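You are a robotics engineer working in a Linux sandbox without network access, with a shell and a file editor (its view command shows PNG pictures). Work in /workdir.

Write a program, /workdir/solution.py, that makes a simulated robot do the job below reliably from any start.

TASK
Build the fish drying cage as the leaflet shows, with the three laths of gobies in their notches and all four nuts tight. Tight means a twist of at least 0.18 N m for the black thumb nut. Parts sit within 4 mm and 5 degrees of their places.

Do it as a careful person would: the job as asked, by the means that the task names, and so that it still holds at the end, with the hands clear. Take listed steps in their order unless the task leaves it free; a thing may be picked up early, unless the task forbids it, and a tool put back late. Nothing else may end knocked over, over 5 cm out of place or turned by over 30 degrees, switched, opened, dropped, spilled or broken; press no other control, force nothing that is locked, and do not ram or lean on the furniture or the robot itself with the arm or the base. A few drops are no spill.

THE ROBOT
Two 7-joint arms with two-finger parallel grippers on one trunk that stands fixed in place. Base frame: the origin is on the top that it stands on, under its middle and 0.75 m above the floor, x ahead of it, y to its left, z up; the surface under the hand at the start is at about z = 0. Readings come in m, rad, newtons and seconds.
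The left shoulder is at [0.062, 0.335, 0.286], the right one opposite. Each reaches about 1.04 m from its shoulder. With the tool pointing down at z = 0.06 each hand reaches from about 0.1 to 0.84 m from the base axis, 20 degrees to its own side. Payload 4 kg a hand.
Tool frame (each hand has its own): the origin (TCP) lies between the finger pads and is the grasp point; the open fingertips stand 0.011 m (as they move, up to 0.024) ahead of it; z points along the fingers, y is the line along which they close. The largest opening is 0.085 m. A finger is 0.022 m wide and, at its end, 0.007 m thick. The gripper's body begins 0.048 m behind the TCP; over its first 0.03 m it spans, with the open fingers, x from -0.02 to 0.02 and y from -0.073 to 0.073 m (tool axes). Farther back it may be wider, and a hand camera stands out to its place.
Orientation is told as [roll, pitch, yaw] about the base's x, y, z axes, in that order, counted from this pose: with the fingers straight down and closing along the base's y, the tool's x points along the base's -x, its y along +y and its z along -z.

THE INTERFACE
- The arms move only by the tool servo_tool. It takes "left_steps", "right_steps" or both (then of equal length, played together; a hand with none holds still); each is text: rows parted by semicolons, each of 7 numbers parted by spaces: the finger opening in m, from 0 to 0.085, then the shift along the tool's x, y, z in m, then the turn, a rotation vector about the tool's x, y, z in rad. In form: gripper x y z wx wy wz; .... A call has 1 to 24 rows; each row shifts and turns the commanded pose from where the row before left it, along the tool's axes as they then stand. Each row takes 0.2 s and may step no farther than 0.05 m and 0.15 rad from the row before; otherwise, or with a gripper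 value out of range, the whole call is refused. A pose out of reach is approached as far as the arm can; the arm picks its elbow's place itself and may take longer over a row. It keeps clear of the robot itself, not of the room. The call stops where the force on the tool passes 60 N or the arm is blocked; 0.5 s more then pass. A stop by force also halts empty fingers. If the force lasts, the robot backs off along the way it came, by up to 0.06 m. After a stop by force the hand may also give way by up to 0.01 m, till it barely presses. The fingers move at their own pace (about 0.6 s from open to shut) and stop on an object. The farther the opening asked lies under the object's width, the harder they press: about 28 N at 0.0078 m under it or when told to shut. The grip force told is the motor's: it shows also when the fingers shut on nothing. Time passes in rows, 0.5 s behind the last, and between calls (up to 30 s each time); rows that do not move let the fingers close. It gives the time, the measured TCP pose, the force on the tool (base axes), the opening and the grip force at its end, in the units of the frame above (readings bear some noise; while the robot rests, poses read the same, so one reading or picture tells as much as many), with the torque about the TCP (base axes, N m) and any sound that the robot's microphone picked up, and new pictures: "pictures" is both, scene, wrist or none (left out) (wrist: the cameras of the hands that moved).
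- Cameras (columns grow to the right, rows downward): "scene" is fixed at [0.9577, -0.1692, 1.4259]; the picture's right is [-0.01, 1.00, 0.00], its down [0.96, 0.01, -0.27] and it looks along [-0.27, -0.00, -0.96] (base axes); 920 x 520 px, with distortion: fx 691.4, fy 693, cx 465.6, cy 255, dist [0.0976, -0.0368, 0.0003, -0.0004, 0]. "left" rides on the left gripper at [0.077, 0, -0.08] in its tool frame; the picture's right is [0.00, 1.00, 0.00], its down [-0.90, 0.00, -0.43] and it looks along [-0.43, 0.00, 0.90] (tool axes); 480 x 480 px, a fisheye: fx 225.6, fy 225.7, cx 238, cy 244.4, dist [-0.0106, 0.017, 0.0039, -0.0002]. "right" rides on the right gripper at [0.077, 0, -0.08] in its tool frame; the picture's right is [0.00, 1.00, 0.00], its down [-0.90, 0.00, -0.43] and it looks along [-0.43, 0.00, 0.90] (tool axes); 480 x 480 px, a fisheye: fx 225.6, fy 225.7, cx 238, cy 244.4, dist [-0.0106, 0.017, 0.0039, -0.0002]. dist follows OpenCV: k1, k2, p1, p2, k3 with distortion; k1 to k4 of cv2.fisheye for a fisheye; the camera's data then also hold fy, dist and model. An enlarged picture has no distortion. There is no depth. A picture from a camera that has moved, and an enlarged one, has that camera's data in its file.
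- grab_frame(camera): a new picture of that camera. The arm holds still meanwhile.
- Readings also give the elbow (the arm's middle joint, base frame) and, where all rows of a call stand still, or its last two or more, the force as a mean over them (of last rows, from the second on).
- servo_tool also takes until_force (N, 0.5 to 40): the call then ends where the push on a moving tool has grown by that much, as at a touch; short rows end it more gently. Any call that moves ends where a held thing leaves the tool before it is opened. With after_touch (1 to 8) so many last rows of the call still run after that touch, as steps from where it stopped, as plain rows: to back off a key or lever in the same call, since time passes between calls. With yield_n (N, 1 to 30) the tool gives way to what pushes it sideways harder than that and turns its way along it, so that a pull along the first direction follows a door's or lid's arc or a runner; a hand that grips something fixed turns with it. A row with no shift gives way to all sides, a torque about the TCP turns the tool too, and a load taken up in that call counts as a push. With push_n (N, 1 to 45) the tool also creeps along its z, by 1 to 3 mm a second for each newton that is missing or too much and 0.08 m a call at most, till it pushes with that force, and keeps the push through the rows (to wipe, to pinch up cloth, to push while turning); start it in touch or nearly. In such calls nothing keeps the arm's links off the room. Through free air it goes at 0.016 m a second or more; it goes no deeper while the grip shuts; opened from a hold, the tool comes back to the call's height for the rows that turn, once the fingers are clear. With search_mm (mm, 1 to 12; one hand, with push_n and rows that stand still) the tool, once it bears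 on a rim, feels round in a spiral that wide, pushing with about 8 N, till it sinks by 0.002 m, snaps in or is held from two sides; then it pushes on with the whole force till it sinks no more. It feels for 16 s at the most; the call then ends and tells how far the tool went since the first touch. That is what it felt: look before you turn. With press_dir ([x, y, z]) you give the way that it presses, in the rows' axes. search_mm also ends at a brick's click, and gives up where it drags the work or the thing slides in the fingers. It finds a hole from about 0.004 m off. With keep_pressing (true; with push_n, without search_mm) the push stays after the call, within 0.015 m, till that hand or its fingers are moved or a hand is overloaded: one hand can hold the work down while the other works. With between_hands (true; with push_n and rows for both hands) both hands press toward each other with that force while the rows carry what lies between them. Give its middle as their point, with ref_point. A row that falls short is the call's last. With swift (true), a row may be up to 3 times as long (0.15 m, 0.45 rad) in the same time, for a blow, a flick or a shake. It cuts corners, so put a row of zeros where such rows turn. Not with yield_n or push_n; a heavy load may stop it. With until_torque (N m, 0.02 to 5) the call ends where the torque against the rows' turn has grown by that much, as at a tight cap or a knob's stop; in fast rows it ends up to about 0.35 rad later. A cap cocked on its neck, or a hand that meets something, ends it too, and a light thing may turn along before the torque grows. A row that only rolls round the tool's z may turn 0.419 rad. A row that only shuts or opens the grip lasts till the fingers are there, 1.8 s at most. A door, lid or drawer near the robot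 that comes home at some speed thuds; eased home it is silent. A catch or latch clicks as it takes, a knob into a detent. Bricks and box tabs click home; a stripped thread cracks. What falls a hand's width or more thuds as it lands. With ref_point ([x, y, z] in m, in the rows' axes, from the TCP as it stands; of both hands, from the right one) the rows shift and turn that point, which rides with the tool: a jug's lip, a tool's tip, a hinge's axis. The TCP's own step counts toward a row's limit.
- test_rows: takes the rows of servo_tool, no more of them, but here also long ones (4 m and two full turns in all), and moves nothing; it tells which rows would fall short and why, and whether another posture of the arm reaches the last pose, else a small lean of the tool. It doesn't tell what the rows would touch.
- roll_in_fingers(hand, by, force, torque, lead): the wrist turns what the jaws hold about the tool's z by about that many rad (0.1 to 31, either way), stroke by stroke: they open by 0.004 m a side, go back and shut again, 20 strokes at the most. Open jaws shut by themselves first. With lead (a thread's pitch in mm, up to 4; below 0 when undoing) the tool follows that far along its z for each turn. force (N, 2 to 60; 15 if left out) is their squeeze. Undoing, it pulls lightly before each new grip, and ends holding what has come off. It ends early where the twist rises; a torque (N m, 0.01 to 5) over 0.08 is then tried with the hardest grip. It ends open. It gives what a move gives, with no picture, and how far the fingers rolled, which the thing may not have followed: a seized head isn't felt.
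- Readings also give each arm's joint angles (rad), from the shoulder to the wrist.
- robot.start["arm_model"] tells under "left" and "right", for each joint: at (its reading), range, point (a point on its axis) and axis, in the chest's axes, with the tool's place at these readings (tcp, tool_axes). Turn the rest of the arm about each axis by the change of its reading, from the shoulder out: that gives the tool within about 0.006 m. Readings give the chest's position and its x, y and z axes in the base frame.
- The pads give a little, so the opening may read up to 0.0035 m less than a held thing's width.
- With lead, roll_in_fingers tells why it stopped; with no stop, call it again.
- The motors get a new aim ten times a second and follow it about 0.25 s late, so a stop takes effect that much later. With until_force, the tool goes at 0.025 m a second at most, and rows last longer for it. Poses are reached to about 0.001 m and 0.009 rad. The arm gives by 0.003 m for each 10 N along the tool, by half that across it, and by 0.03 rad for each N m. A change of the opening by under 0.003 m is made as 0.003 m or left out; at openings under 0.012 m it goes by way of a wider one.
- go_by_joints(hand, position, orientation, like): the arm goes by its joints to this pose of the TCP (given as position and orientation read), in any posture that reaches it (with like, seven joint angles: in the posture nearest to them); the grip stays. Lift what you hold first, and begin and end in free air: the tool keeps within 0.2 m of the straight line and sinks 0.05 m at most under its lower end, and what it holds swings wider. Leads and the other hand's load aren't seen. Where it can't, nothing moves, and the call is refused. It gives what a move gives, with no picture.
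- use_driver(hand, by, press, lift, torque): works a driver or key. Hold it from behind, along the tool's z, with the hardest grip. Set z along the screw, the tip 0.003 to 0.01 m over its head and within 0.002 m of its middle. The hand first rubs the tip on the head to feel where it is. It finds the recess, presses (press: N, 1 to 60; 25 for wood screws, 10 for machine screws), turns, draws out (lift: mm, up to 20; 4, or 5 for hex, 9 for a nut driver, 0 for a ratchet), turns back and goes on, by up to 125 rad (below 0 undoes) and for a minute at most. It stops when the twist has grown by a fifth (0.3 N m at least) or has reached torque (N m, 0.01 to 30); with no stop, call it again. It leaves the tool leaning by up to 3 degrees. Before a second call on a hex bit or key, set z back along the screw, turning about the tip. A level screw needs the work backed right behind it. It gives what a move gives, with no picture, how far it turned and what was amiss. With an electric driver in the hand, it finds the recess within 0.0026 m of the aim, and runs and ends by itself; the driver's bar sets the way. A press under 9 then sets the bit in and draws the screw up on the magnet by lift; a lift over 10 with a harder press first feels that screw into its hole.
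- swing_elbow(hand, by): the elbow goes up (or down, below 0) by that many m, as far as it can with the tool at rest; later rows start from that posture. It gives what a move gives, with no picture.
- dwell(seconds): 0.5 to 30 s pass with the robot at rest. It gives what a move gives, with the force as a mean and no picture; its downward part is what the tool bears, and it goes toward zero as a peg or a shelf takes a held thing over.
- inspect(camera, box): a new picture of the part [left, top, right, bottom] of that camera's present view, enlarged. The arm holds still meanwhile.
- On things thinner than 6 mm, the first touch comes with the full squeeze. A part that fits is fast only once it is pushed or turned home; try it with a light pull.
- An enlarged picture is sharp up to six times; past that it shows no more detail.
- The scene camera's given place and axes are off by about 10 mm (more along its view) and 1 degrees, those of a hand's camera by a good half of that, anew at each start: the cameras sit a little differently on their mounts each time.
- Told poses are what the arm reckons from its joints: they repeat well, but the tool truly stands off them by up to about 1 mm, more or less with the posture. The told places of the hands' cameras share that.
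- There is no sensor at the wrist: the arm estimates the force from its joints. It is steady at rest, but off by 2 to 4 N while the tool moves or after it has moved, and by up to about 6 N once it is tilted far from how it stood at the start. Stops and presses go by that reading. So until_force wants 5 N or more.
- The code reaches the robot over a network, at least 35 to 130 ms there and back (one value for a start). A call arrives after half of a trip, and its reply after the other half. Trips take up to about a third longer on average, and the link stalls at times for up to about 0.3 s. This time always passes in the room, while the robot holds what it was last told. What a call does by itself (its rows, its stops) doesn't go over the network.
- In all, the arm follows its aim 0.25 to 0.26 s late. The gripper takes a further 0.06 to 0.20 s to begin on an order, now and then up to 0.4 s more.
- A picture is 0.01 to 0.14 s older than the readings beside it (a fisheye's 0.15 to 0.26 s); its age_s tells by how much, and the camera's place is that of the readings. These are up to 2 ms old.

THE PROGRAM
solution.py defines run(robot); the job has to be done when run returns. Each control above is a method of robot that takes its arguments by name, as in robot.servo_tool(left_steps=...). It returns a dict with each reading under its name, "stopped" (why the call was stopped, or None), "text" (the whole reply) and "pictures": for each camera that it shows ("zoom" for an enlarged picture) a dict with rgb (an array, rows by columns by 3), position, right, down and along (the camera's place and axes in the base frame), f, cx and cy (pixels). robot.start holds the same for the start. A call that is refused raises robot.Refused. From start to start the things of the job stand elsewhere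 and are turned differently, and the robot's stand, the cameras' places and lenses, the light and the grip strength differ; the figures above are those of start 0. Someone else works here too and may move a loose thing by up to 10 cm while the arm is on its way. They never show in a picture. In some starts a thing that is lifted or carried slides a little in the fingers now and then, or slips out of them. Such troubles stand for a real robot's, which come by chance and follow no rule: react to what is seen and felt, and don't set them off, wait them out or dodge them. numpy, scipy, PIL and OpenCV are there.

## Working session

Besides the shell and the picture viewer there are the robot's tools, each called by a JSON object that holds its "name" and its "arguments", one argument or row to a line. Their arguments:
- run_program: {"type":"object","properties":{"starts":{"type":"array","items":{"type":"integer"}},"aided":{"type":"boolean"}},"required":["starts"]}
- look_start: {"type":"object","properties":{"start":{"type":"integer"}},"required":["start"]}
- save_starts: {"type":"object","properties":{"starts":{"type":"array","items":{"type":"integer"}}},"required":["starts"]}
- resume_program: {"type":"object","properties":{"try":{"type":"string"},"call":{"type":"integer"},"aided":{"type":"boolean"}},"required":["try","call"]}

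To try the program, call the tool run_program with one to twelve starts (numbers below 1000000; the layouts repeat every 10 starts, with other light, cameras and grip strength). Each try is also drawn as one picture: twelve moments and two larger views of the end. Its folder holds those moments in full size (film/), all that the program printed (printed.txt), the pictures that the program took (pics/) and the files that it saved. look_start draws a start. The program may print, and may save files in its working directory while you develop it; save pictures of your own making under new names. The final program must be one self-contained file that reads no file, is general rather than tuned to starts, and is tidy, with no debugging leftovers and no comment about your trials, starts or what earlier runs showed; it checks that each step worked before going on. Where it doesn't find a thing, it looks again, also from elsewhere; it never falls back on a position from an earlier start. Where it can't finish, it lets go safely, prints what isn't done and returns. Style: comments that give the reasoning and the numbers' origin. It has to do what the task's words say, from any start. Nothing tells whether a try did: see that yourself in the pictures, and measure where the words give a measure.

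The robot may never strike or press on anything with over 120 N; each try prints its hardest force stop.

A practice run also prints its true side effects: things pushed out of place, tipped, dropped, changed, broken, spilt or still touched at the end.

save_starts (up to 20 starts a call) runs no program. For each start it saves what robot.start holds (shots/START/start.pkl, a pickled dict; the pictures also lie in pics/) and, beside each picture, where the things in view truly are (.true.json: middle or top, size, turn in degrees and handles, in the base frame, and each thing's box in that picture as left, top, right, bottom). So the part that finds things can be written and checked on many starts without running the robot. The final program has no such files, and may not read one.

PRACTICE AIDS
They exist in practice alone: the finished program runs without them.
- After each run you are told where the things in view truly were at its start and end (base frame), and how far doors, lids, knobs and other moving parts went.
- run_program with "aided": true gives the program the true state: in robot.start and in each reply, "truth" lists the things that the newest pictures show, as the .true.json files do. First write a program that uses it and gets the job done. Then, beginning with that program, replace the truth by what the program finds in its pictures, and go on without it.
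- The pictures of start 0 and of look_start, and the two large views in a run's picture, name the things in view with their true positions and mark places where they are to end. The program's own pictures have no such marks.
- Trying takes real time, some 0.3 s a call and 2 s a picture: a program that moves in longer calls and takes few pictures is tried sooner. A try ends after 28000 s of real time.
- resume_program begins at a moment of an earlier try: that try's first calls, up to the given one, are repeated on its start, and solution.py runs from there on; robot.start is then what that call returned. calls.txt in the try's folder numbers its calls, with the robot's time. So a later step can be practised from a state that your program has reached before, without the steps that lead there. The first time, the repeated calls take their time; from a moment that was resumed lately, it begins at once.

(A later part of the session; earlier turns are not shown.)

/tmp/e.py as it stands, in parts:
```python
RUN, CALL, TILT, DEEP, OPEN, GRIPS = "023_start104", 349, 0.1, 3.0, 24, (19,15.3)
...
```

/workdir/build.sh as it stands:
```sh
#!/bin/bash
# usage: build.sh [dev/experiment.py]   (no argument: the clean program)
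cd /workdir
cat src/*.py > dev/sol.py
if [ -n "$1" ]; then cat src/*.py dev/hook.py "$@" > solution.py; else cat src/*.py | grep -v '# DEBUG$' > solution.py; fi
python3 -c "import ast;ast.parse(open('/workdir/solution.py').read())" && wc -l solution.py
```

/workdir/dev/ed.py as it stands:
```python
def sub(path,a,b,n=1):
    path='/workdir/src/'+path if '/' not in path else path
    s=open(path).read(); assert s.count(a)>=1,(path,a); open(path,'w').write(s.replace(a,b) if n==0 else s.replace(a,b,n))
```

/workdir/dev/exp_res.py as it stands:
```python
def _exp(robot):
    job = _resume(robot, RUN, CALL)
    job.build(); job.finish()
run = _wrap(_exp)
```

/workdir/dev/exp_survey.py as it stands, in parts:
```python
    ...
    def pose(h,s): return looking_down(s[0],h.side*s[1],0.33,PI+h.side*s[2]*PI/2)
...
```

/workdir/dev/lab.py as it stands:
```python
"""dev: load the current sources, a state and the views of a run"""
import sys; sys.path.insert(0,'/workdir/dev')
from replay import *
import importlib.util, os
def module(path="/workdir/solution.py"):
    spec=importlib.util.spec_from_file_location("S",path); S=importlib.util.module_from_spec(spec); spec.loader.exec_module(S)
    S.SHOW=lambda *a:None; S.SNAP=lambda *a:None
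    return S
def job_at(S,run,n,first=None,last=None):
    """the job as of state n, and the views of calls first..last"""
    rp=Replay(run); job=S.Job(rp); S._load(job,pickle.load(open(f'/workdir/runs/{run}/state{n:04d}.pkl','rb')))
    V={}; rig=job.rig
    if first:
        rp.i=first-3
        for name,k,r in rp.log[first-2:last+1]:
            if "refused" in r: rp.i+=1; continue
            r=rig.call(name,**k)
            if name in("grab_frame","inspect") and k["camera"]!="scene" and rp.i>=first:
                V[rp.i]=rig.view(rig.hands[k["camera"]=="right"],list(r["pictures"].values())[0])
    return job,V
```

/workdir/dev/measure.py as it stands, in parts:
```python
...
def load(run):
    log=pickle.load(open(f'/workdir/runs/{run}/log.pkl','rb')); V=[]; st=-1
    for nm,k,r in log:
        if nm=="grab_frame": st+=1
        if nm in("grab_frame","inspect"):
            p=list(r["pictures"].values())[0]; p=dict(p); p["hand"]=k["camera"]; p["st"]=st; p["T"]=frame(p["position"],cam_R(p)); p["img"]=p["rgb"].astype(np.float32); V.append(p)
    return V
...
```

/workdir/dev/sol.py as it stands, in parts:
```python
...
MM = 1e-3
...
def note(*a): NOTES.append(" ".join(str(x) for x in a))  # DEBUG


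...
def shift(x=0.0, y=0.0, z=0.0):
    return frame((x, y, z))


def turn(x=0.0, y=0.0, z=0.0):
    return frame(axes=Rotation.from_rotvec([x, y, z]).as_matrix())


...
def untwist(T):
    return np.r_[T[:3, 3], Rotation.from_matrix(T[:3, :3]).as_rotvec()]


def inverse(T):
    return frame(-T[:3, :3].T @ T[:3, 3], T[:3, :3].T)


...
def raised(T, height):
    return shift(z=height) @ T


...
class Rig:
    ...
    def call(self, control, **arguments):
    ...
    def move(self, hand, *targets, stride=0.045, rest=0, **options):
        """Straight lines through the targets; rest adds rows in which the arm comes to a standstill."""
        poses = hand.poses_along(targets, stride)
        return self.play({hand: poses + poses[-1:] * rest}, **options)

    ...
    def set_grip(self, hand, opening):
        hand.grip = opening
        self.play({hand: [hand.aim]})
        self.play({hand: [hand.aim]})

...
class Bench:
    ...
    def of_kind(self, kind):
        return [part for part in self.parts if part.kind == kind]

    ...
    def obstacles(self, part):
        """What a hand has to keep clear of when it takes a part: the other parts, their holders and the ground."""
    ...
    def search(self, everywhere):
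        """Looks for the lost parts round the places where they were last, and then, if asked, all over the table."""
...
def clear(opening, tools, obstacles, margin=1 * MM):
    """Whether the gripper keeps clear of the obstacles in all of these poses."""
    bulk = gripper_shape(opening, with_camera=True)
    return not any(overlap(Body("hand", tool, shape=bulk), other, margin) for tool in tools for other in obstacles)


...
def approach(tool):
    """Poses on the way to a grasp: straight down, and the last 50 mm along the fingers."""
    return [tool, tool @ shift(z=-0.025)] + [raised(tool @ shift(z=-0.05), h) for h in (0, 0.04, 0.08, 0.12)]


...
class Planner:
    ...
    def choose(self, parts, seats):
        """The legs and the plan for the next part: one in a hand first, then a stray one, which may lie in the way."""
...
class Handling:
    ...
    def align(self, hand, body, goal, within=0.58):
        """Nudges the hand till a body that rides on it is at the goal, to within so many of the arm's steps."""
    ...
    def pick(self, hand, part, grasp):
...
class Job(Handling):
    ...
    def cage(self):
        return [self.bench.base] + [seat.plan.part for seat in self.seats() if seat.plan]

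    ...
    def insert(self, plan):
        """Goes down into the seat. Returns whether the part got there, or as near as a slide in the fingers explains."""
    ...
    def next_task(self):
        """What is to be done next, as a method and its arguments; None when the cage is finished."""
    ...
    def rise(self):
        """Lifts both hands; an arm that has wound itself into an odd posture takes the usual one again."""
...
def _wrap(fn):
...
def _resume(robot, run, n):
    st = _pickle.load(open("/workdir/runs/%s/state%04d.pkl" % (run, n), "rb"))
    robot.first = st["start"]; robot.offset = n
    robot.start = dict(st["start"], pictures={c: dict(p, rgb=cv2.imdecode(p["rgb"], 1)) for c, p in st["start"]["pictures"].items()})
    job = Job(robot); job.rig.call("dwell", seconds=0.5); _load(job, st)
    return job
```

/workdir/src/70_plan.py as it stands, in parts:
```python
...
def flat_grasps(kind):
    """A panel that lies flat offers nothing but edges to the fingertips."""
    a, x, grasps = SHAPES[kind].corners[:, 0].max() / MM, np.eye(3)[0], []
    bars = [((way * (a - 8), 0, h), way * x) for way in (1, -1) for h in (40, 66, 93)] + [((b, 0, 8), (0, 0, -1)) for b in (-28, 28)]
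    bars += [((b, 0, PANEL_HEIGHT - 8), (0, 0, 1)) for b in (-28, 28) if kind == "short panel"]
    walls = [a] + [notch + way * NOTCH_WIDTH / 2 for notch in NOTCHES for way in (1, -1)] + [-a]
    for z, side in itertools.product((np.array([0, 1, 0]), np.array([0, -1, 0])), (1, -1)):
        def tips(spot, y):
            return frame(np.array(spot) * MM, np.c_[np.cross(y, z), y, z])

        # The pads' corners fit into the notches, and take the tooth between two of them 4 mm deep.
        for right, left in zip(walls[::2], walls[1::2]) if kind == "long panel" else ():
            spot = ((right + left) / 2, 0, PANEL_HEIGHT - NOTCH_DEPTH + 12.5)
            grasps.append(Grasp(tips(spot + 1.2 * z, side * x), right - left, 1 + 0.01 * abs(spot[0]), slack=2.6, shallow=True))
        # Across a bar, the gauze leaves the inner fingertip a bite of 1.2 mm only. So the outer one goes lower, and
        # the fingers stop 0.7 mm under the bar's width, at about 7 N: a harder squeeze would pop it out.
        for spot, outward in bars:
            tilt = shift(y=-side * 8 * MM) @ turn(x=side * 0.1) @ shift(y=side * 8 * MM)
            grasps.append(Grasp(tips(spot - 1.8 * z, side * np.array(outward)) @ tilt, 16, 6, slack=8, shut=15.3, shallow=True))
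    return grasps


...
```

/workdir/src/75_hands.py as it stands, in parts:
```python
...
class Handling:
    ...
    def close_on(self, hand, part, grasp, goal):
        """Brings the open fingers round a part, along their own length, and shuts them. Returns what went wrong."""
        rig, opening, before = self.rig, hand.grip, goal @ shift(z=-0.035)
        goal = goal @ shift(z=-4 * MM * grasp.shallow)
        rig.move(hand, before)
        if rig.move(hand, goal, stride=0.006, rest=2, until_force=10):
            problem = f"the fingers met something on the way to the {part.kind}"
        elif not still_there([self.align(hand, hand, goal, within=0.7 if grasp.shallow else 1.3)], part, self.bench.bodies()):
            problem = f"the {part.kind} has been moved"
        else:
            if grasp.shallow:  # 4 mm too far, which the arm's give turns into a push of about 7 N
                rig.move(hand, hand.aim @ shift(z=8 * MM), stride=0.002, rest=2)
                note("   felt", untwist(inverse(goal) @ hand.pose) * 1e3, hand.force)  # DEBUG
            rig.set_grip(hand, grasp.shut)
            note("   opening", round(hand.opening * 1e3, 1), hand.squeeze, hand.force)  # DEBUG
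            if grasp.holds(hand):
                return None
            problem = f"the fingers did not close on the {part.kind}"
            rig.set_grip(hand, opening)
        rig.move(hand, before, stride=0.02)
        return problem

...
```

```bash
cd /workdir/dev && cat > t24.py <<'EOF'
from lab import *
import glob,collections
for d in sorted(glob.glob('/workdir/runs/020_*'))+sorted(glob.glob('/workdir/runs/023_*')):
    L=pickle.load(open(d+'/log.pkl','rb')); cmd={'left':1,'right':1}; lo=[]; idle=[]; n={'left':0,'right':0}
    for i,(name,k,r) in enumerate(L):
        for h in cmd:
            if h+'_steps' in k:
                c=float(k[h+'_steps'].split(';')[-1].split()[0]); n[h]=n[h]+1 if c==cmd[h] else 0; cmd[h]=c
            if name=='roll_in_fingers' and k['hand']==h: cmd[h]=1
            if h+'_opening' in r and n[h]>=1:
                if cmd[h]==0 and r[h+'_opening']>0.002: lo.append((round(float(r[h+'_gripper_force']),1),round(r[h+'_opening']*1e3,1),i))
                elif cmd[h]>0 and cmd[h]<1: idle.append((round(float(r[h+'_gripper_force']),1),round(r[h+'_opening']*1e3,1),i))
    print(d[-12:],sorted(lo)[:3],sorted(idle)[-2:])
EOF
python3 t24.py; cat > t25.py <<'EOF'
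from lab import *
import re
S=module("/workdir/dev/sol.py")
for run in sys.argv[1:]:
    out=[]
    for l in open(f'/workdir/runs/{run}/notes.txt'):
        m=re.match(r'== state (\d+) .* fill',l)
        if not m: continue
        try: job,_=job_at(S,run,int(m.group(1)))
        except Exception: continue
        seats=job.next_task()[1]
        if not isinstance(seats,list): continue
        legs,plan=job.planner.choose([p for p in job.bench.of_kind(seats[0].kind) if p not in job.cage()],seats)
        g=legs[0][1]; out.append(seats[0].kind[:2]+':%d'%S.clear(g.opening,S.approach(plan.part.pose@g.pose),job.bench.obstacles(plan.part)))
    print(run,*out)
EOF
timeout 400 python3 t25.py 020_start31 020_start40 020_start32 020_start64
```

```text
/020_start24 [(21.5, 5.6, 254), (21.5, 5.6, 302), (21.8, 5.6, 258)] [(0.3, 25.9, 501), (0.3, 85.1, 346)]
/020_start28 [(41.1, 5.8, 255), (41.1, 5.8, 288), (41.2, 5.8, 251)] [(0.2, 85.3, 321), (0.2, 85.3, 403)]
/020_start31 [(24.3, 5.5, 291), (24.7, 5.5, 250), (24.7, 5.5, 254)] [(0.2, 85.1, 51), (0.3, 42.0, 91)]
/020_start32 [(31.9, 5.6, 293), (32.1, 5.6, 251), (32.3, 5.6, 260)] [(0.2, 85.1, 31), (0.2, 85.1, 55)]
/020_start40 [(41.1, 5.6, 286), (41.2, 5.6, 231), (41.2, 5.6, 252)] [(0.2, 85.1, 541), (0.2, 85.1, 544)]
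/020_start49 [(29.3, 5.6, 296), (29.5, 5.6, 236), (29.5, 5.6, 240)] [(0.2, 85.1, 323), (0.2, 85.1, 357)]
/020_start52 [(36.1, 5.5, 239), (36.2, 5.5, 288), (36.4, 5.5, 240)] [(0.2, 85.3, 469), (0.2, 85.3, 481)]
/020_start63 [(39.0, 5.4, 293), (39.3, 5.4, 306), (39.4, 5.4, 302)] [(0.2, 85.3, 411), (0.3, 25.5, 593)]
/020_start64 [(32.0, 5.5, 254), (32.4, 5.5, 257), (32.4, 5.5, 310)] [(0.2, 85.3, 408), (0.3, 25.5, 978)]
/020_start81 [(17.6, 5.5, 241), (17.7, 5.5, 262), (17.7, 5.5, 294)] [(0.2, 85.3, 60), (0.3, 42.0, 183)]
/020_start90 [(40.1, 5.6, 296), (40.2, 5.6, 248), (40.2, 5.6, 284)] [(0.2, 85.1, 559), (0.3, 24.0, 397)]
/020_start99 [(18.6, 5.7, 267), (18.6, 5.7, 274), (18.6, 5.7, 302)] [(0.3, 25.9, 656), (0.3, 85.3, 377)]
023_start100 [(28.1, 5.6, 262), (28.2, 5.6, 390), (28.3, 5.6, 374)] [(0.2, 85.2, 684), (0.3, 85.2, 445)]
023_start101 [(23.5, 5.6, 384), (23.6, 5.6, 321), (23.6, 5.6, 326)] [(0.2, 85.2, 1263), (0.3, 85.2, 543)]
023_start102 [(28.2, 5.6, 257), (28.3, 5.6, 246), (28.4, 5.6, 250)] [(0.3, 85.2, 993), (1.0, 30.0, 643)]
023_start103 [(26.3, 23.9, 98), (26.3, 23.9, 126), (26.3, 23.9, 189)] [(0.2, 85.3, 834), (0.2, 85.3, 837)]
023_start104 [(40.2, 5.6, 254), (40.6, 5.6, 261), (40.7, 5.6, 249)] [(0.4, 34.3, 434), (0.8, 34.3, 759)]
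023_start105 [(26.1, 23.9, 66), (26.3, 23.9, 69), (26.3, 23.9, 239)] [(0.2, 85.3, 382), (0.3, 85.3, 111)]
023_start106 [(21.4, 5.6, 284), (21.5, 5.6, 237), (21.8, 5.6, 293)] [(0.4, 34.4, 731), (0.5, 34.7, 513)]
023_start108 [(42.3, 5.6, 273), (42.8, 5.6, 277), (44.1, 24.0, 50)] [(0.4, 33.6, 697), (0.4, 34.0, 489)]
023_start109 [(31.1, 24.1, 104), (31.3, 24.1, 226), (31.4, 24.1, 53)] [(0.2, 85.1, 555), (0.3, 85.1, 129)]
023_start110 [(32.0, 5.6, 312), (32.1, 5.6, 303), (32.4, 5.6, 319)] [(0.3, 42.0, 387), (0.3, 85.3, 398)]
023_start111 [(26.2, 23.9, 183), (26.3, 23.9, 206), (26.4, 23.9, 53)] [(0.2, 85.1, 847), (0.3, 85.1, 773)]
023_start115 [(24.5, 5.6, 568), (24.5, 6.0, 493), (24.5, 6.0, 509)] [(0.3, 26.0, 869), (0.3, 85.2, 436)]
020_start31 po:1 po:1 po:1 po:1 sh:1 sh:1 lo:1 lo:1 la:1 la:1 la:1 ro:1 nu:1 nu:1 nu:1 nu:1
020_start40 po:1 po:1 po:1 po:1 sh:1 sh:1 lo:1 lo:1 la:1 la:1 la:1 la:1 ro:1 nu:1 nu:1 nu:1 nu:1
020_start32 po:1 po:1 po:1 po:1 sh:1 sh:1 lo:1 lo:1 la:1 la:1 la:1 ro:1 nu:1 nu:1 nu:1 nu:1
020_start64 po:1 po:1 po:1 po:1 sh:1 sh:1 lo:1 lo:1 la:1 la:1 la:1 ro:1 nu:1 nu:1 nu:1 nu:1
```

```bash
cd /workdir && (echo 'RUN, CALL = "023_start104", 349'; cat dev/exp_res.py) > /tmp/e.py; ./build.sh /tmp/e.py
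```

```text
2487 solution.py
```

{"name": "resume_program", "arguments": {
  "try": "023_start104",
  "call": 349,
  "aided": true
}}

```text
start 104: the program ran to its end; ended at 1079 s after 383 calls; force stops 0; side effects: none; picture: runs/030_start104/film.png
truly, at the start (base frame, m): grooved post middle [0.608, -0.28, 0.076], turned 90.0 degrees; grooved post middle [0.608, -0.21, 0.076], turned 180.0 degrees; grooved post middle [0.608, -0.14, 0.076], turned 90.0 degrees; grooved post middle [0.608, -0.07, 0.076], turned 180.0 degrees; long gauze panel middle [0.423, -0.465, 0.074], turned 90.0 degrees; long gauze panel middle [0.498, -0.465, 0.074], turned 90.0 degrees; short gauze panel middle [0.572, -0.445, 0.075], turned 90.0 degrees; short gauze panel middle [0.647, -0.445, 0.075], turned 90.0 degrees; lath of gobies middle [0.675, 0.11, 0.07], turned 180.0 degrees; lath of gobies middle [0.63, 0.11, 0.07], turned 180.0 degrees; lath of gobies middle [0.585, 0.11, 0.07], turned 180.0 degrees; cage roof middle [0.46, 0.11, 0.025], turned 90.0 degrees; black thumb nut middle [0.67, -0.28, 0.016], turned 90.0 degrees; black thumb nut middle [0.67, -0.21, 0.016], turned 90.0 degrees; black thumb nut middle [0.67, -0.14, 0.016], turned 90.0 degrees; black thumb nut middle [0.67, -0.07, 0.016], turned 90.0 degrees
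truly, at the end (base frame, m): grooved post middle [0.538, -0.274, 0.096], turned 90.0 degrees; grooved post middle [0.538, -0.075, 0.096], turned 180.0 degrees; grooved post middle [0.408, -0.274, 0.096], turned 0.0 degrees; grooved post middle [0.408, -0.075, 0.096], turned -90.0 degrees; long gauze panel middle [0.428, -0.465, 0.074], turned 90.0 degrees; long gauze panel middle [0.503, -0.465, 0.074], turned 90.0 degrees; short gauze panel middle [0.472, -0.275, 0.095], turned 180.0 degrees; short gauze panel middle [0.577, -0.155, 0.031], turned -149.0 degrees; lath of gobies middle [0.675, 0.11, 0.07], turned 180.0 degrees; lath of gobies middle [0.63, 0.11, 0.07], turned 180.0 degrees; lath of gobies middle [0.585, 0.11, 0.07], turned 180.0 degrees; cage roof middle [0.46, 0.11, 0.025], turned 90.0 degrees; black thumb nut middle [0.67, -0.28, 0.016], turned 90.0 degrees; black thumb nut middle [0.67, -0.21, 0.016], turned 90.0 degrees; black thumb nut middle [0.67, -0.14, 0.016], turned 90.0 degrees; black thumb nut middle [0.67, -0.07, 0.016], turned 90.0 degrees
Setback: stopped in row 1 (right hand): the held thing left the tool; the commanded pose is now the measured one
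Setback: stopped in row 1 (right hand): the held thing left the tool; the commanded pose is now the measured one
Setback: the fingers did not close on the short panel
Setback: the fingers met something on the way to the short panel
Setback: the fingers did not close on the short panel
Setback: the short panel slipped out of the right hand
Setback: the fingers did not close on the short panel
Not done: a short panel is missing; a long panel is missing; a long panel is missing; a lath is missing; a lath is missing; a lath is missing; a roof is missing; a nut is missing; a nut is missing; a nut is missing; a nut is missing
real s 640 cpu 182 {'dwell': 0, 'servo_tool': 325, 'swing_elbow': 2, 'grab_frame': 66, 'inspect': 67} calls 384
```

```bash
cd /workdir && grep -v -E "refit|cands|fits|there|miss|base 0" runs/030_start104/notes.txt | cut -c1-230 | head -90; grep -v -E "refit|cands|fits|there|base 0" runs/029_start104/notes.txt | cut -c1-230 | head -40; cat dev/exp_flat.py
```

```text
== state 350 t 432.9 fill
plan [('right', array([ 52.4,  24.9,  93. ,  65. , -71.9,  65. ]), 16.0), ('left', array([ -0.,   0., 125.,   0., 180.,   0.]), 6.0)]
   elbow [ -2.3  33.7 -59.2 163.5  19.5 122.7 226.4]
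#13 pick short panel right share 0.96 moved [-1.2  0.1 -0.5 -2.6  3.8 -1.1] [ 583.3 -223.8   29.6]
   felt [-0.3  0.2  6.1 -4.3  0.7  1.7] [-0.1  0.6  5.6]
   call 20 servo_tool STOP stopped in row 1 (right hand): the held thing left the tool; the commanded pose is now the measured one | t: 452.2
SETBACK #20 stopped in row 1 (right hand): the held thing left the tool; the commanded pose is now the measured one
== state 371 t 454.9 recover
== state 387 t 477.6 fill
plan [('right', array([ 52.4,  24.9,  93. ,  65. , -71.9,  65. ]), 16.0), ('left', array([ -0.,   0., 125.,   0., 180.,   0.]), 6.0)]
#48 pick short panel right share 0.96 moved [-6.5  0.7 -0.7  4.1 -3.5 -8.9] [ 589.4 -221.6   29.4]
   felt [-0.   1.   6.4 -6.2  0.2 -3.3] [-0.1 -1.5  5.8]
   call 53 servo_tool STOP stopped in row 1 (right hand): the held thing left the tool; the commanded pose is now the measured one | t: 500.0
SETBACK #53 stopped in row 1 (right hand): the held thing left the tool; the commanded pose is now the measured one
== state 404 t 502.9 recover
== state 420 t 525.3 fill
plan [('right', array([ 52.4,  24.9,  93. ,  65. , -71.9,  65. ]), 16.0), ('left', array([ -0.,   0., 125.,   0., 180.,   0.]), 6.0)]
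#81 pick short panel right share 0.68 moved [  4.5  -0.3  -1.   -6.2 -11.3  -4.1] [ 585.9 -224.5   29.5]
   felt [ 0.1  1.9  4.8 -8.1  0.3 -1.2] [ 0.2 -0.3  8.3]
   opening 15.0 1.3 [3.1 1.1 8.6]
SETBACK #90 the fingers did not close on the short panel
== state 441 t 560.1 recover
#108 guess short panel 0.92 [543.  -97.2  36.4]
#124 close short panel 0.92 (array([ 571. , -157.2,   32.5]), 94)
== state 489 t 656.7 fill
plan [('right', array([  28. ,   24.9,    5.6,   -0. ,  120.8, -133.5]), 16.0), ('left', array([ -0.,   0., 125.,   0., 180.,   0.]), 6.0)]
   elbow [ -4.5  34.2 -62.3 163.5  20.8 123.2 225.3]
#154 pick short panel right share 0.96 moved [ 0.   0.5 -0.6 10.   1.7  2.4] [ 599.5 -217.8   28.7]
   call 156 servo_tool STOP stopped in row 6 (right hand): touch | t: 684.6
SETBACK #157 the fingers met something on the way to the short panel
== state 508 t 688.1 recover
#175 guess short panel 0.93 [ 599.2 -217.4   27.9]
#191 close short panel 0.92 (array([ 571. , -157.1,   32.5]), 86)
== state 556 t 777.5 fill
plan [('right', array([ -28. ,   24.9,    5.6,   -0. ,  120.8, -133.5]), 16.0), ('left', array([ -0.,   0., 125.,   0., 180.,   0.]), 6.0)]
#217 pick short panel right share 0.96 moved [ 0.2 -0.2 -0.9  4.4 -0.4  4.5] [ 599.3 -218.1   28.1]
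   felt [ 0.4 -0.2  5.4 -5.9  6.3 -3.9] [ 0.9 -0.1  5.5]
   opening 16.1 2.3 [0.3 2.3 6.6]
SETBACK #228 the fingers did not close on the short panel
== state 579 t 809.6 recover
#246 guess short panel 0.93 [ 599. -215.   28.]
#262 close short panel 0.92 (array([ 570.9, -154.8,   32.6]), 86)
== state 627 t 899.6 fill
plan [('right', array([ 52.4,  24.9,  93. ,  73.5,  66.5, -73.5]), 16.0), ('left', array([ -0.,   0., 125.,   0., 180.,   0.]), 6.0)]
#289 pick short panel right share 0.95 moved [-0.6 -0.7  0.6  1.   2.3 -5.7] [ 599.1 -214.2   27.6]
   felt [ 0.6 -2.1  5.6  9.   2.3 -3.3] [ 1.  -0.2  8.3]
   opening 16.1 3.8 [1.8 0.1 7.8]
#302    held share 0.96 [-0.5  0.  -0.8  0.  -0.3  0. ] -> [ -0.6  -0.2  -0.6 -19.   -1.5  -1.1]
SETBACK #303 the short panel slipped out of the right hand
== state 654 t 935.8 recover
#320 guess short panel 0.93 [543.8 -93.2  38.4]
#336 close short panel 0.93 (array([ 571.9, -153. ,   32.6]), 95)
== state 701 t 1032.0 fill
plan [('right', array([ 52.4, -24.9,  93. , -73.5,  66.5,  73.5]), 16.0), ('left', array([   0.,   -0.,  125., -180.,    0.,    0.]), 6.0)]
   elbow [ -3.8  33.5 -61.4 164.8  20.6 121.8 225.3]
#365 pick short panel right share 0.84 moved [ 0.2 -2.   0.6 -0.2  1.1  2.5] [ 600.4 -212.4   26.6]
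   felt [-0.6  0.4  7.7  3.6  3.1 -3. ] [2.1 1.3 3.8]
   opening 15.7 0.0 [0.5 1.5 3.8]
SETBACK #380 the fingers did not close on the short panel
cwd /workdir/runs/030_start104
plan [('right', array([  -0. ,   24.7,    8. ,   -0. ,  127.3, -127.3]), 16.0), ('left', array([ -0.,   0., 125.,   0., 180.,   0.]), 6.0)]
   elbow [ -2.4  33.7 -59.3 163.7  19.5 122.7 226.2]
#13 pick short panel right share 0.93 moved [ 0.1 -0.2 -0.4  1.  -0.8 -2.4] [ 582.  -224.3   29.4]
   miss [-0.4  1.4 -0.2  0.2 -2.4 -2. ]
   miss [ 0.1  0.3 -0.   0.5 -2.3 -1.8]
Traceback (most recent call last):
  File "solution.py", line 2321, in run
    try: fn(L)
         ~~^^^
  File "solution.py", line 2419, in _exp
    t = job.next_task(); t[0](*t[1:])
                         ~~~~^^^^^^^^
  File "solution.py", line 2202, in fill
    self.pick(legs[0][0], plan.part, legs[0][1])
    ~~~~~~~~~^^^^^^^^^^^^^^^^^^^^^^^^^^^^^^^^^^^
  File "solution.py", line 1834, in pick
    problem = self.close_on(hand, part, grasp, goal) if seen else f"the {part.kind} is not where it was"
              ~~~~~~~~~~~~~^^^^^^^^^^^^^^^^^^^^^^^^^
  File "solution.py", line 2417, in close_on
    raise SystemError("done")
SystemError: done

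cwd /workdir/runs/029_start104
def _exp(robot):
    job = _resume(robot, RUN, CALL); rig = job.rig
    def close_on(hand, part, grasp, goal):
        out = np.sign(apply(inverse(goal), apply(part.place(), part.shape.middle))[1]) * -1   # +1: the +y finger is outside
        inner = shift(0, -out * 8 * MM, 0.024)
        goal0 = goal
        goal = goal @ inner @ turn(x=out * TILT) @ inverse(inner) @ shift(z=DEEP * MM)
        hand.grip = OPEN * MM
        before = goal @ shift(z=-0.035)
        rig.move(hand, before); rig.move(hand, goal @ shift(z=-4 * MM), stride=0.006, rest=2, until_force=10)
        job.align(hand, hand, goal @ shift(z=-4 * MM), within=0.8)
        tips = apply(hand.pose, [(0, 0, 0.024)])
        t = rig.move(hand, hand.aim @ shift(z=4 * MM), rest=2)
        def P(w): print(w, untwist(inverse(goal0) @ hand.pose) * 1e3, "aim z %.1f" % (untwist(inverse(goal0) @ hand.aim)[2] * 1e3), hand.force, "op %.1f sq %.1f" % (hand.opening * 1e3, hand.squeeze))
        P("down %s" % out); V = [rig.zoom(hand, tips, 0.03)]
        def where(w):
            twin = Body(part.kind, hand.pose @ inverse(goal) @ part.place()); T0 = twin.pose; vs = [rig.look(hand), rig.zoom(hand, apply(hand.pose, [(0, 0, 0.024)]), 0.03)]; V.append(vs[1])
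            twin.pose = T0 = hand.pose @ inverse(goal0) @ part.place()
            fit(vs, [twin], {twin: (5, 5, 5, 100, 100, 100)}, rig.hands + [twin], (3, 2, 1.5, 1, 0.7, 0.5)); P(w)
            print("    panel in tips", untwist(inverse(hand.pose @ shift(z=0.024)) @ twin.pose @ grasp.pose @ shift(z=0.024)) * 1e3, "%.2f" % agreement(vs, twin, rig.hands + [twin])[0])
        for g in GRIPS:
            rig.set_grip(hand, g * MM); P("grip %g" % g)
        where("held")
        rig.move(hand, raised(hand.aim, 0.04), stride=0.005, rest=2); where("lifted")
        rig.call("dwell", seconds=5); where("waited")
        rig.move(hand, raised(hand.aim, 0.2), rest=2); where("high")
        try:
            rig.move(hand, hand.aim @ turn(x=0.5), hand.aim, rest=2); where("shaken x")
            rig.move(hand, hand.aim @ turn(y=0.5), hand.aim @ turn(x=-0.5), hand.aim, rest=2); where("shaken y")
        except Trouble as e: print(e)
        cv2.imwrite("flat.png", np.vstack([np.hstack([v.rgb for v in (V + V)[k:k + 4]]) for k in (0, 4)])[..., ::-1].astype(np.uint8))
        raise SystemError("done")
    job.close_on = close_on
    t = job.next_task(); t[0](*t[1:])
run = _wrap(_exp)
```

```bash
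cd /workdir && for r in 025 026 027 028 029; do echo "== $r"; cat runs/${r}_start104/printed.txt | cut -c1-170 | head -24; done; ls runs/030_start104/pics | sed -n 1,30p | tr '\n' ' '; sed -n 12,24p runs/030_start104/calls.txt
```

```text
== 025
down 1.0 [  0.2   1.9   0.9 102.2   0.5  -2.7] aim z 1.9 [-1.1 -0.7  3.7] op 23.4 sq 0.2
grip 0 [  2.2   2.   -3.7 102.2   9.4  -3.8] aim z 1.9 [0.4 0.2 9.9] op 0.0 sq 34.5
lifted [ -4.4  -0.3 -37.5 102.2   2.5  -3. ] aim z -37.7 [-0.9  0.3 -0.3] op 0.0 sq 34.3
shaken [ -29.5  -13.8 -235.6  100.2   -1.5   -2.5] aim z -235.6 [-0.5  0.   1.7] op 0.0 sq 34.6
SystemError: done
real s 30 cpu 2 {'dwell': 0, 'servo_tool': 18, 'swing_elbow': 1, 'grab_frame': 4, 'inspect': 6} calls 29
== 026
down 1.0 [ 0.1  2.1  0.6 98.7 -0.1  3.4] aim z 1.4 [-0.5 -0.6  3. ] op 23.4 sq 0.1
grip 20.5 [  0.2   1.4   0.5 102.9   0.5   1.2] aim z 1.4 [-0.6  1.3  3.9] op 20.6 sq 0.2
    panel [-0.1  0.4  0.3  1.8 -7.1 -3.6]
grip 17.4 [ -0.1   1.7   0.4 105.7   0.6   1.2] aim z 1.4 [-0.3  1.   4.1] op 17.8 sq 1.2
    panel [ 0.   0.2 -0.2 -1.9 -5.1 -7.9]
grip 14.3 [  0.1   2.2  -0.  105.1  -0.6   0.4] aim z 1.4 [-0.8  0.9  3.6] op 16.1 sq 19.5
    panel [-0.4 -0.2  1.   8.2 -9.6 -3.5]
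grip 11 [  0.1   2.2  -0.  105.7  -0.7  -0.2] aim z 1.4 [-0.8  1.   3.6] op 16.1 sq 24.9
    panel [ -0.5  -0.2   1.    8.8 -10.   -3.9]
grip 0 [  0.1   2.2  -0.1 106.4  -1.   -0.8] aim z 1.4 [-0.7  0.9  3.6] op 16.1 sq 42.7
    panel [ -0.6  -0.3   1.3  10.9 -13.5  -2.3]
lifted [ -4.2  -0.  -37.6 103.4  -0.5   0.5] aim z -38.2 [-0.2  0.7 -0.5] op 16.1 sq 42.8
<run_path>.Trouble: stopped in row 8 (right hand): the held thing left the tool; the commanded pose is now the measured one
real s 55 cpu 2 {'dwell': 1, 'servo_tool': 37, 'swing_elbow': 1, 'grab_frame': 7, 'inspect': 8} calls 45
== 027
down 1.0 [ 0.4  0.3 -0.9  3.7 -2.8 -2.3] aim z 0.7 [ 0.6 -0.3  4.8] op 23.4 sq 0.0
grip 20.5 [ 0.4 -0.8 -0.8  5.7 -0.8 -2.4] aim z 0.7 [1.  0.7 4.5] op 20.6 sq 0.6
grip 17.4 [ 0.3 -0.8 -0.9  9.7 -0.8 -2.4] aim z 0.7 [0.2 0.7 4.4] op 17.8 sq 0.7
grip 14.3 [ 0.5 -0.6 -1.2  0.7 -4.8 -2.1] aim z 0.7 [0.2 0.4 6.2] op 14.0 sq 0.6
held [ 0.2 -0.1 -1.1  1.8 -3.1 -4.3] aim z 0.7 [0.2 0.4 6.2] op 14.0 sq 0.6
    panel in tips [ 0.1  1.   1.2  4.8 -2.5 -9.8] 0.86
lifted [ -4.6  -2.8 -39.6   1.7  -3.3  -3.3] aim z -38.9 [ 0.3  0.4 -0.3] op 14.0 sq 0.0
    panel in tips [-4.   0.1  0.3 25.7 15.7 -5.1] 0.60
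waited [ -4.6  -2.8 -39.5   1.7  -3.4  -3.3] aim z -38.9 [ 0.1  0.4 -0.4] op 14.0 sq 0.1
    panel in tips [ -4.6   0.5   0.8  16.4 -68.2 -11.3] 0.56
high [ -40.7  -23.4 -336.5    1.6   -3.    -3.7] aim z -335.9 [-0.5 -0.1  0.8] op 14.0 sq 0.1
    panel in tips [ -1.2   1.    2.4  51.2 -63.1  -3.9] 0.40
a pose is out of reach
SystemError: done
real s 48 cpu 3 {'dwell': 5, 'servo_tool': 25, 'swing_elbow': 1, 'grab_frame': 7, 'inspect': 8} calls 39
== 028
down 1.0 [ 0.3  1.4  0.7 79.7 -3.   4.8] aim z 1.4 [ 0.5 -0.3  4.1] op 23.4 sq 0.0
grip 20.5 [ 1.   0.5  0.5 83.6 -3.1  3.9] aim z 1.4 [-0.1  1.2  4.2] op 20.6 sq 0.8
grip 17.4 [ 0.2  1.2  0.4 86.5 -3.2  2.9] aim z 1.4 [-0.4  0.9  3.1] op 17.5 sq 0.2
grip 14.3 [ 0.8  0.7 -1.2 82.4 -0.3  1.6] aim z 1.4 [0.5 1.  6.5] op 11.9 sq 3.4
held [ 0.6  1.1 -1.5 84.   1.4 -1. ] aim z 1.4 [0.5 1.  6.5] op 11.9 sq 3.4
    panel in tips [  0.3   2.    1.8  28.   19.3 -24.7] 0.86
<run_path>.Trouble: stopped in row 4 (right hand): the held thing left the tool; the commanded pose is now the measured one
real s 36 cpu 3 {'dwell': 1, 'servo_tool': 23, 'swing_elbow': 1, 'grab_frame': 4, 'inspect': 5} calls 30
== 029
down 1.0 [ 0.6  2.6  1.  98.2 -0.2 -0.5] aim z 3.9 [ 0.  -1.2  6.4] op 23.4 sq 0.7
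grip 19 [  1.1   0.5   1.  102.9   1.5  -2.7] aim z 3.9 [-0.1 -0.4  6.5] op 18.9 sq 2.0
grip 15.3 [  1.1   2.4   0.1 103.9   4.5  -3.1] aim z 3.9 [ 0.4 -0.2  7.1] op 16.1 sq 6.5
held [  0.7   2.5   0.1 104.2   4.5  -4.8] aim z 3.9 [ 0.4 -0.2  7.1] op 16.1 sq 6.5
    panel in tips [ -0.3  -0.1  -0.5  10.7 -45.6   9.2] 0.64
lifted [ -4.7  -0.4 -35.6 103.4   1.9  -4.1] aim z -35.7 [-0.2  0.1 -0.4] op 16.1 sq 7.2
    panel in tips [  0.    0.1   0.1   0.  -23.5   4.3] 0.64
waited [ -4.7  -0.4 -35.6 103.4   1.9  -4. ] aim z -35.7 [-0.2  0.  -0.4] op 16.1 sq 6.8
    panel in tips [  0.2   0.1  -0.1   8.  -20.7   3.9] 0.68
high [ -28.7  -13.4 -233.5  103.8   -1.7   -2.5] aim z -233.7 [ 1.   1.2 -0.8] op 16.1 sq 7.0
    panel in tips [  0.2   0.    0.    4.4 -24.7   5.6] 0.68
shaken x [ -29.   -13.6 -233.6  102.     1.3   -0.1] aim z -233.7 [-0.6  0.7  0.1] op 16.1 sq 6.5
    panel in tips [  0.3   0.   -0.1   4.1 -22.    4.9] 0.70
shaken y [ -28.5  -13.6 -233.9  103.3   -2.3    4.1] aim z -233.7 [0.4 0.7 0. ] op 16.1 sq 6.5
    panel in tips [ -0.1   0.    0.2  -4.8 -32.6   5.4] 0.71
SystemError: done
real s 54 cpu 3 {'dwell': 6, 'servo_tool': 27, 'swing_elbow': 1, 'grab_frame': 11, 'inspect': 8} calls 42
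386_zoom.json 386_zoom.png 391_right.json 391_right.png 392_zoom.json 392_zoom.png 393_zoom.json 393_zoom.png 394_zoom.json 394_zoom.png 395_zoom.json 395_zoom.png 397_right.json 397_right.png 398_zoom.json 398_zoom.png 399_zoom.json 399_zoom.png 402_right.json 402_right.png 404_right.json 404_right.png 412_right.json 412_right.png 413_zoom.json 413_zoom.png 415_right.json 415_right.png 416_zoom.json 416_zoom.png 12 28.5 s grab_frame
13 28.6 s grab_frame
14 32.0 s servo_tool
15 32.0 s grab_frame
16 32.1 s grab_frame
17 32.2 s inspect
18 32.3 s inspect
19 32.5 s inspect
20 32.6 s inspect
21 65.9 s servo_tool
22 68.7 s servo_tool
23 68.7 s grab_frame
24 68.8 s inspect
```

```bash
cd /workdir && cat > dev/exp_flat2.py <<'EOF'
def _exp(robot):
    job = _resume(robot, RUN, CALL); rig, bench = job.rig, job.bench
    seats = job.next_task()[1]; part = [p for p in bench.kit if p.strayed and p.kind == seats[0].kind and p not in job.cage()][0]
    def close_on(hand, part, grasp, goal):
        opening, before = hand.grip, goal @ shift(z=-0.035)
        goal = goal @ shift(z=-4 * MM)
        rig.move(hand, before)
        if rig.move(hand, goal, stride=0.006, rest=2, until_force=10): print("  met"); rig.move(hand, before); return "met"
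        job.align(hand, hand, goal, within=0.7)
        rig.move(hand, hand.aim @ shift(z=(4 + PRESS) * MM), stride=0.002, rest=2); out = ["felt %.1f F %.1f" % (untwist(inverse(goal) @ hand.pose)[2] * 1e3 - 4, hand.force[2])]
        try:
            for g in GRIPS:
                rig.set_grip(hand, g * MM); out.append("%g: %.1f/%.1fN" % (g, hand.opening * 1e3, hand.squeeze))
        except Trouble as e: out.append("left")
        ok = hand.opening > 15.3 * MM and hand.squeeze > 2
        if ok:
            home = hand.aim
            try:
                rig.move(hand, raised(home, 0.04), stride=0.005, rest=2); out.append("up %.1f/%.1f" % (hand.opening * 1e3, hand.squeeze))
                up = hand.aim
                for k in range(2): rig.move(hand, shift(0.03, 0, 0.01) @ up, shift(0, 0.03, 0.01) @ up @ turn(z=0.3), up @ turn(x=0.15), up @ turn(y=0.15), up)
                rig.call("dwell", seconds=3); out.append("shaken %.1f/%.1f" % (hand.opening * 1e3, hand.squeeze))
                rig.move(hand, raised(home, 0.005), stride=0.005, rest=2)
            except Trouble as e: out.append("lost")
        print(PRESS, *out)
        rig.set_grip(hand, opening); rig.move(hand, before, stride=0.02)
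        return "done"
    job.close_on = close_on
    global PRESS, GRIPS
    for PRESS, GRIPS in TRIALS:
        job.planner.failed = []
        legs, plan = job.planner.choose([part], seats)
        try: job.pick(legs[0][0], part, legs[0][1])
        except Trouble as e:
            part.lost = False
            if "not where" in str(e): part.lost = True; job.rise(); bench.search(False); print("  refound", not part.lost)
run = _wrap(_exp)
EOF
(echo 'RUN, CALL = "023_start104", 349; TRIALS = [(4,(19,14.3)),(4,(19,14.3)),(6,(19,14.3)),(6,(19,14.3)),(6,(14.3,)),(6,(19,15.1)),(8,(19,14.3)),(8,(19,14.3)),(8,(14.3,)),(8,(19,0)),(2,(19,14.3))]'; cat dev/exp_flat2.py) > /tmp/e.py; ./build.sh /tmp/e.py
```

```text
2520 solution.py
```

{"name": "resume_program", "arguments": {
  "try": "023_start104",
  "call": 349,
  "aided": true
}}

```text
start 104: the program ran to its end; ended at 588 s after 191 calls; force stops 0; side effects: none; picture: runs/031_start104/film.png
truly, at the start (base frame, m): grooved post middle [0.608, -0.28, 0.076], turned 90.0 degrees; grooved post middle [0.608, -0.21, 0.076], turned 180.0 degrees; grooved post middle [0.608, -0.14, 0.076], turned 90.0 degrees; grooved post middle [0.608, -0.07, 0.076], turned 180.0 degrees; long gauze panel middle [0.423, -0.465, 0.074], turned 90.0 degrees; long gauze panel middle [0.498, -0.465, 0.074], turned 90.0 degrees; short gauze panel middle [0.572, -0.445, 0.075], turned 90.0 degrees; short gauze panel middle [0.647, -0.445, 0.075], turned 90.0 degrees; lath of gobies middle [0.675, 0.11, 0.07], turned 180.0 degrees; lath of gobies middle [0.63, 0.11, 0.07], turned 180.0 degrees; lath of gobies middle [0.585, 0.11, 0.07], turned 180.0 degrees; cage roof middle [0.46, 0.11, 0.025], turned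 90.0 degrees; black thumb nut middle [0.67, -0.28, 0.016], turned 90.0 degrees; black thumb nut middle [0.67, -0.21, 0.016], turned 90.0 degrees; black thumb nut middle [0.67, -0.14, 0.016], turned 90.0 degrees; black thumb nut middle [0.67, -0.07, 0.016], turned 90.0 degrees
truly, at the end (base frame, m): grooved post middle [0.539, -0.274, 0.096], turned 90.0 degrees; grooved post middle [0.538, -0.075, 0.096], turned 180.0 degrees; grooved post middle [0.408, -0.274, 0.096], turned 0.0 degrees; grooved post middle [0.408, -0.075, 0.096], turned -90.0 degrees; long gauze panel middle [0.428, -0.465, 0.074], turned 90.0 degrees; long gauze panel middle [0.503, -0.465, 0.074], turned 90.0 degrees; short gauze panel middle [0.472, -0.275, 0.095], turned 180.0 degrees; short gauze panel middle [0.567, -0.159, 0.033], turned -154.0 degrees; lath of gobies middle [0.675, 0.11, 0.07], turned 180.0 degrees; lath of gobies middle [0.63, 0.11, 0.07], turned 180.0 degrees; lath of gobies middle [0.585, 0.11, 0.07], turned 180.0 degrees; cage roof middle [0.46, 0.11, 0.025], turned 90.0 degrees; black thumb nut middle [0.67, -0.28, 0.016], turned 90.0 degrees; black thumb nut middle [0.67, -0.21, 0.016], turned 90.0 degrees; black thumb nut middle [0.67, -0.14, 0.016], turned 90.0 degrees; black thumb nut middle [0.67, -0.07, 0.016], turned 90.0 degrees
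4 felt 2.2 F 5.0 19: 19.2/2.0N 14.3: 15.0/0.1N
4 felt 1.9 F 5.7 19: 19.6/1.8N 14.3: 13.6/4.3N
6 felt 2.7 F 7.6 19: 16.8/5.0N left
  met
  met
  met
  met
  met
  met
  met
  met
real s 195 cpu 15 {'dwell': 1, 'servo_tool': 115, 'swing_elbow': 1, 'grab_frame': 20, 'inspect': 44} calls 192
```

```bash
cd /workdir && cat > /tmp/ed3.py <<'EOF'
import sys; sys.path.insert(0,'/workdir/dev')
from ed import sub
sub('75_hands.py','''                note("   felt", untwist(inverse(goal) @ hand.pose) * 1e3, hand.force)  # DEBUG
            rig.set_grip(hand, grasp.shut)
''','''                note("   felt", untwist(inverse(goal) @ hand.pose) * 1e3, hand.force)  # DEBUG
            if grasp.shut:  # at full speed the fingers would ride up over a shallow bite
                rig.set_grip(hand, grasp.width + 3 * MM)
            rig.set_grip(hand, grasp.shut)
''')
sub('70_plan.py','''        # the fingers stop 0.7 mm under the bar's width, at about 7 N: a harder squeeze would pop it out.''','''        # the fingers stop 1.5 mm under the bar's width, at about 20 N: a harder squeeze would pop it out.''')
sub('70_plan.py','shut=15.3','shut=14.5')
EOF
python3 /tmp/ed3.py; grep "== state" runs/023_start106/notes.txt | sed -n 12,30p | tr '\n' ';'; (echo 'RUN, CALL = "023_start106", 430'; cat dev/exp_res.py) > /tmp/e.py; ./build.sh /tmp/e.py
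```

```text
== state 308 t 375.2 inspect;== state 318 t 380.2 fill;== state 353 t 426.9 inspect;== state 360 t 431.8 fill;== state 379 t 456.1 recover;== state 430 t 551.7 fill;== state 450 t 583.3 recover;== state 500 t 685.4 fill;== state 520 t 718.5 recover;== state 572 t 820.7 fill;== state 594 t 856.5 recover;== state 644 t 956.3 fill;== state 666 t 991.4 recover;== state 716 t 1088.1 fill;== state 738 t 1122.4 recover;== state 790 t 1222.5 fill;== state 810 t 1252.3 ;2489 solution.py
```

{"name": "resume_program", "arguments": {
  "try": "023_start106",
  "call": 430,
  "aided": true
}}

```text
start 106: the program ran to its end; ended at 2270 s after 695 calls; force stops 0; side effects: none; picture: runs/032_start106/film.png
truly, at the start (base frame, m): grooved post middle [0.608, -0.08, 0.076], turned 90.0 degrees; grooved post middle [0.608, -0.01, 0.076], turned 180.0 degrees; grooved post middle [0.608, 0.06, 0.076], turned 90.0 degrees; grooved post middle [0.608, 0.13, 0.076], turned 180.0 degrees; long gauze panel middle [0.424, -0.265, 0.074], turned 90.0 degrees; long gauze panel middle [0.499, -0.265, 0.074], turned 90.0 degrees; short gauze panel middle [0.572, -0.245, 0.075], turned 90.0 degrees; short gauze panel middle [0.647, -0.245, 0.075], turned 90.0 degrees; lath of gobies middle [0.675, 0.31, 0.07], turned 180.0 degrees; lath of gobies middle [0.63, 0.31, 0.07], turned 180.0 degrees; lath of gobies middle [0.585, 0.31, 0.07], turned 180.0 degrees; cage roof middle [0.46, 0.31, 0.025], turned 90.0 degrees; black thumb nut middle [0.67, -0.08, 0.016], turned 90.0 degrees; black thumb nut middle [0.67, -0.01, 0.016], turned 90.0 degrees; black thumb nut middle [0.67, 0.06, 0.016], turned 90.0 degrees; black thumb nut middle [0.67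, 0.13, 0.016], turned 90.0 degrees
truly, at the end (base frame, m): grooved post middle [0.536, -0.084, 0.095], turned 87.0 degrees; grooved post middle [0.407, -0.077, 0.095], turned -5.0 degrees; grooved post middle [0.546, 0.115, 0.095], turned 177.0 degrees; long gauze panel middle [0.54, 0.015, 0.095], turned 87.0 degrees; short gauze panel middle [0.481, 0.119, 0.095], turned -3.0 degrees; short gauze panel middle [0.472, -0.081, 0.095], turned -3.0 degrees; lath of gobies middle [0.472, -0.036, 0.107], turned -93.0 degrees; lath of gobies middle [0.475, 0.018, 0.107], turned -93.0 degrees; cage roof middle [0.477, 0.019, 0.179], turned 87.0 degrees; black thumb nut middle [0.537, -0.084, 0.18], turned 54.0 degrees; black thumb nut middle [0.407, -0.078, 0.18], turned 55.0 degrees; black thumb nut middle [0.546, 0.116, 0.18], turned 100.0 degrees; black thumb nut middle [0.417, 0.122, 0.18], turned -23.0 degrees; scrap tray middle [0.565, -0.645, 0.014], turned 90.0 degrees; fish drying cage leaflet middle [0.245, 0.327, 0.133], turned 92.0 degrees; hand seamer leaflet middle [0.291, -0.875, 0.133], turned 90.0 degrees
Setback: the lath does not sit
Setback: the lath does not sit
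Setback: the base is not where it was
The cage is built and all four nuts are tight.
real s 2396 cpu 208 {'dwell': 1, 'servo_tool': 750, 'grab_frame': 155, 'inspect': 112, 'go_by_joints': 16, 'swing_elbow': 5, 'roll_in_fingers': 1151} calls 696
```

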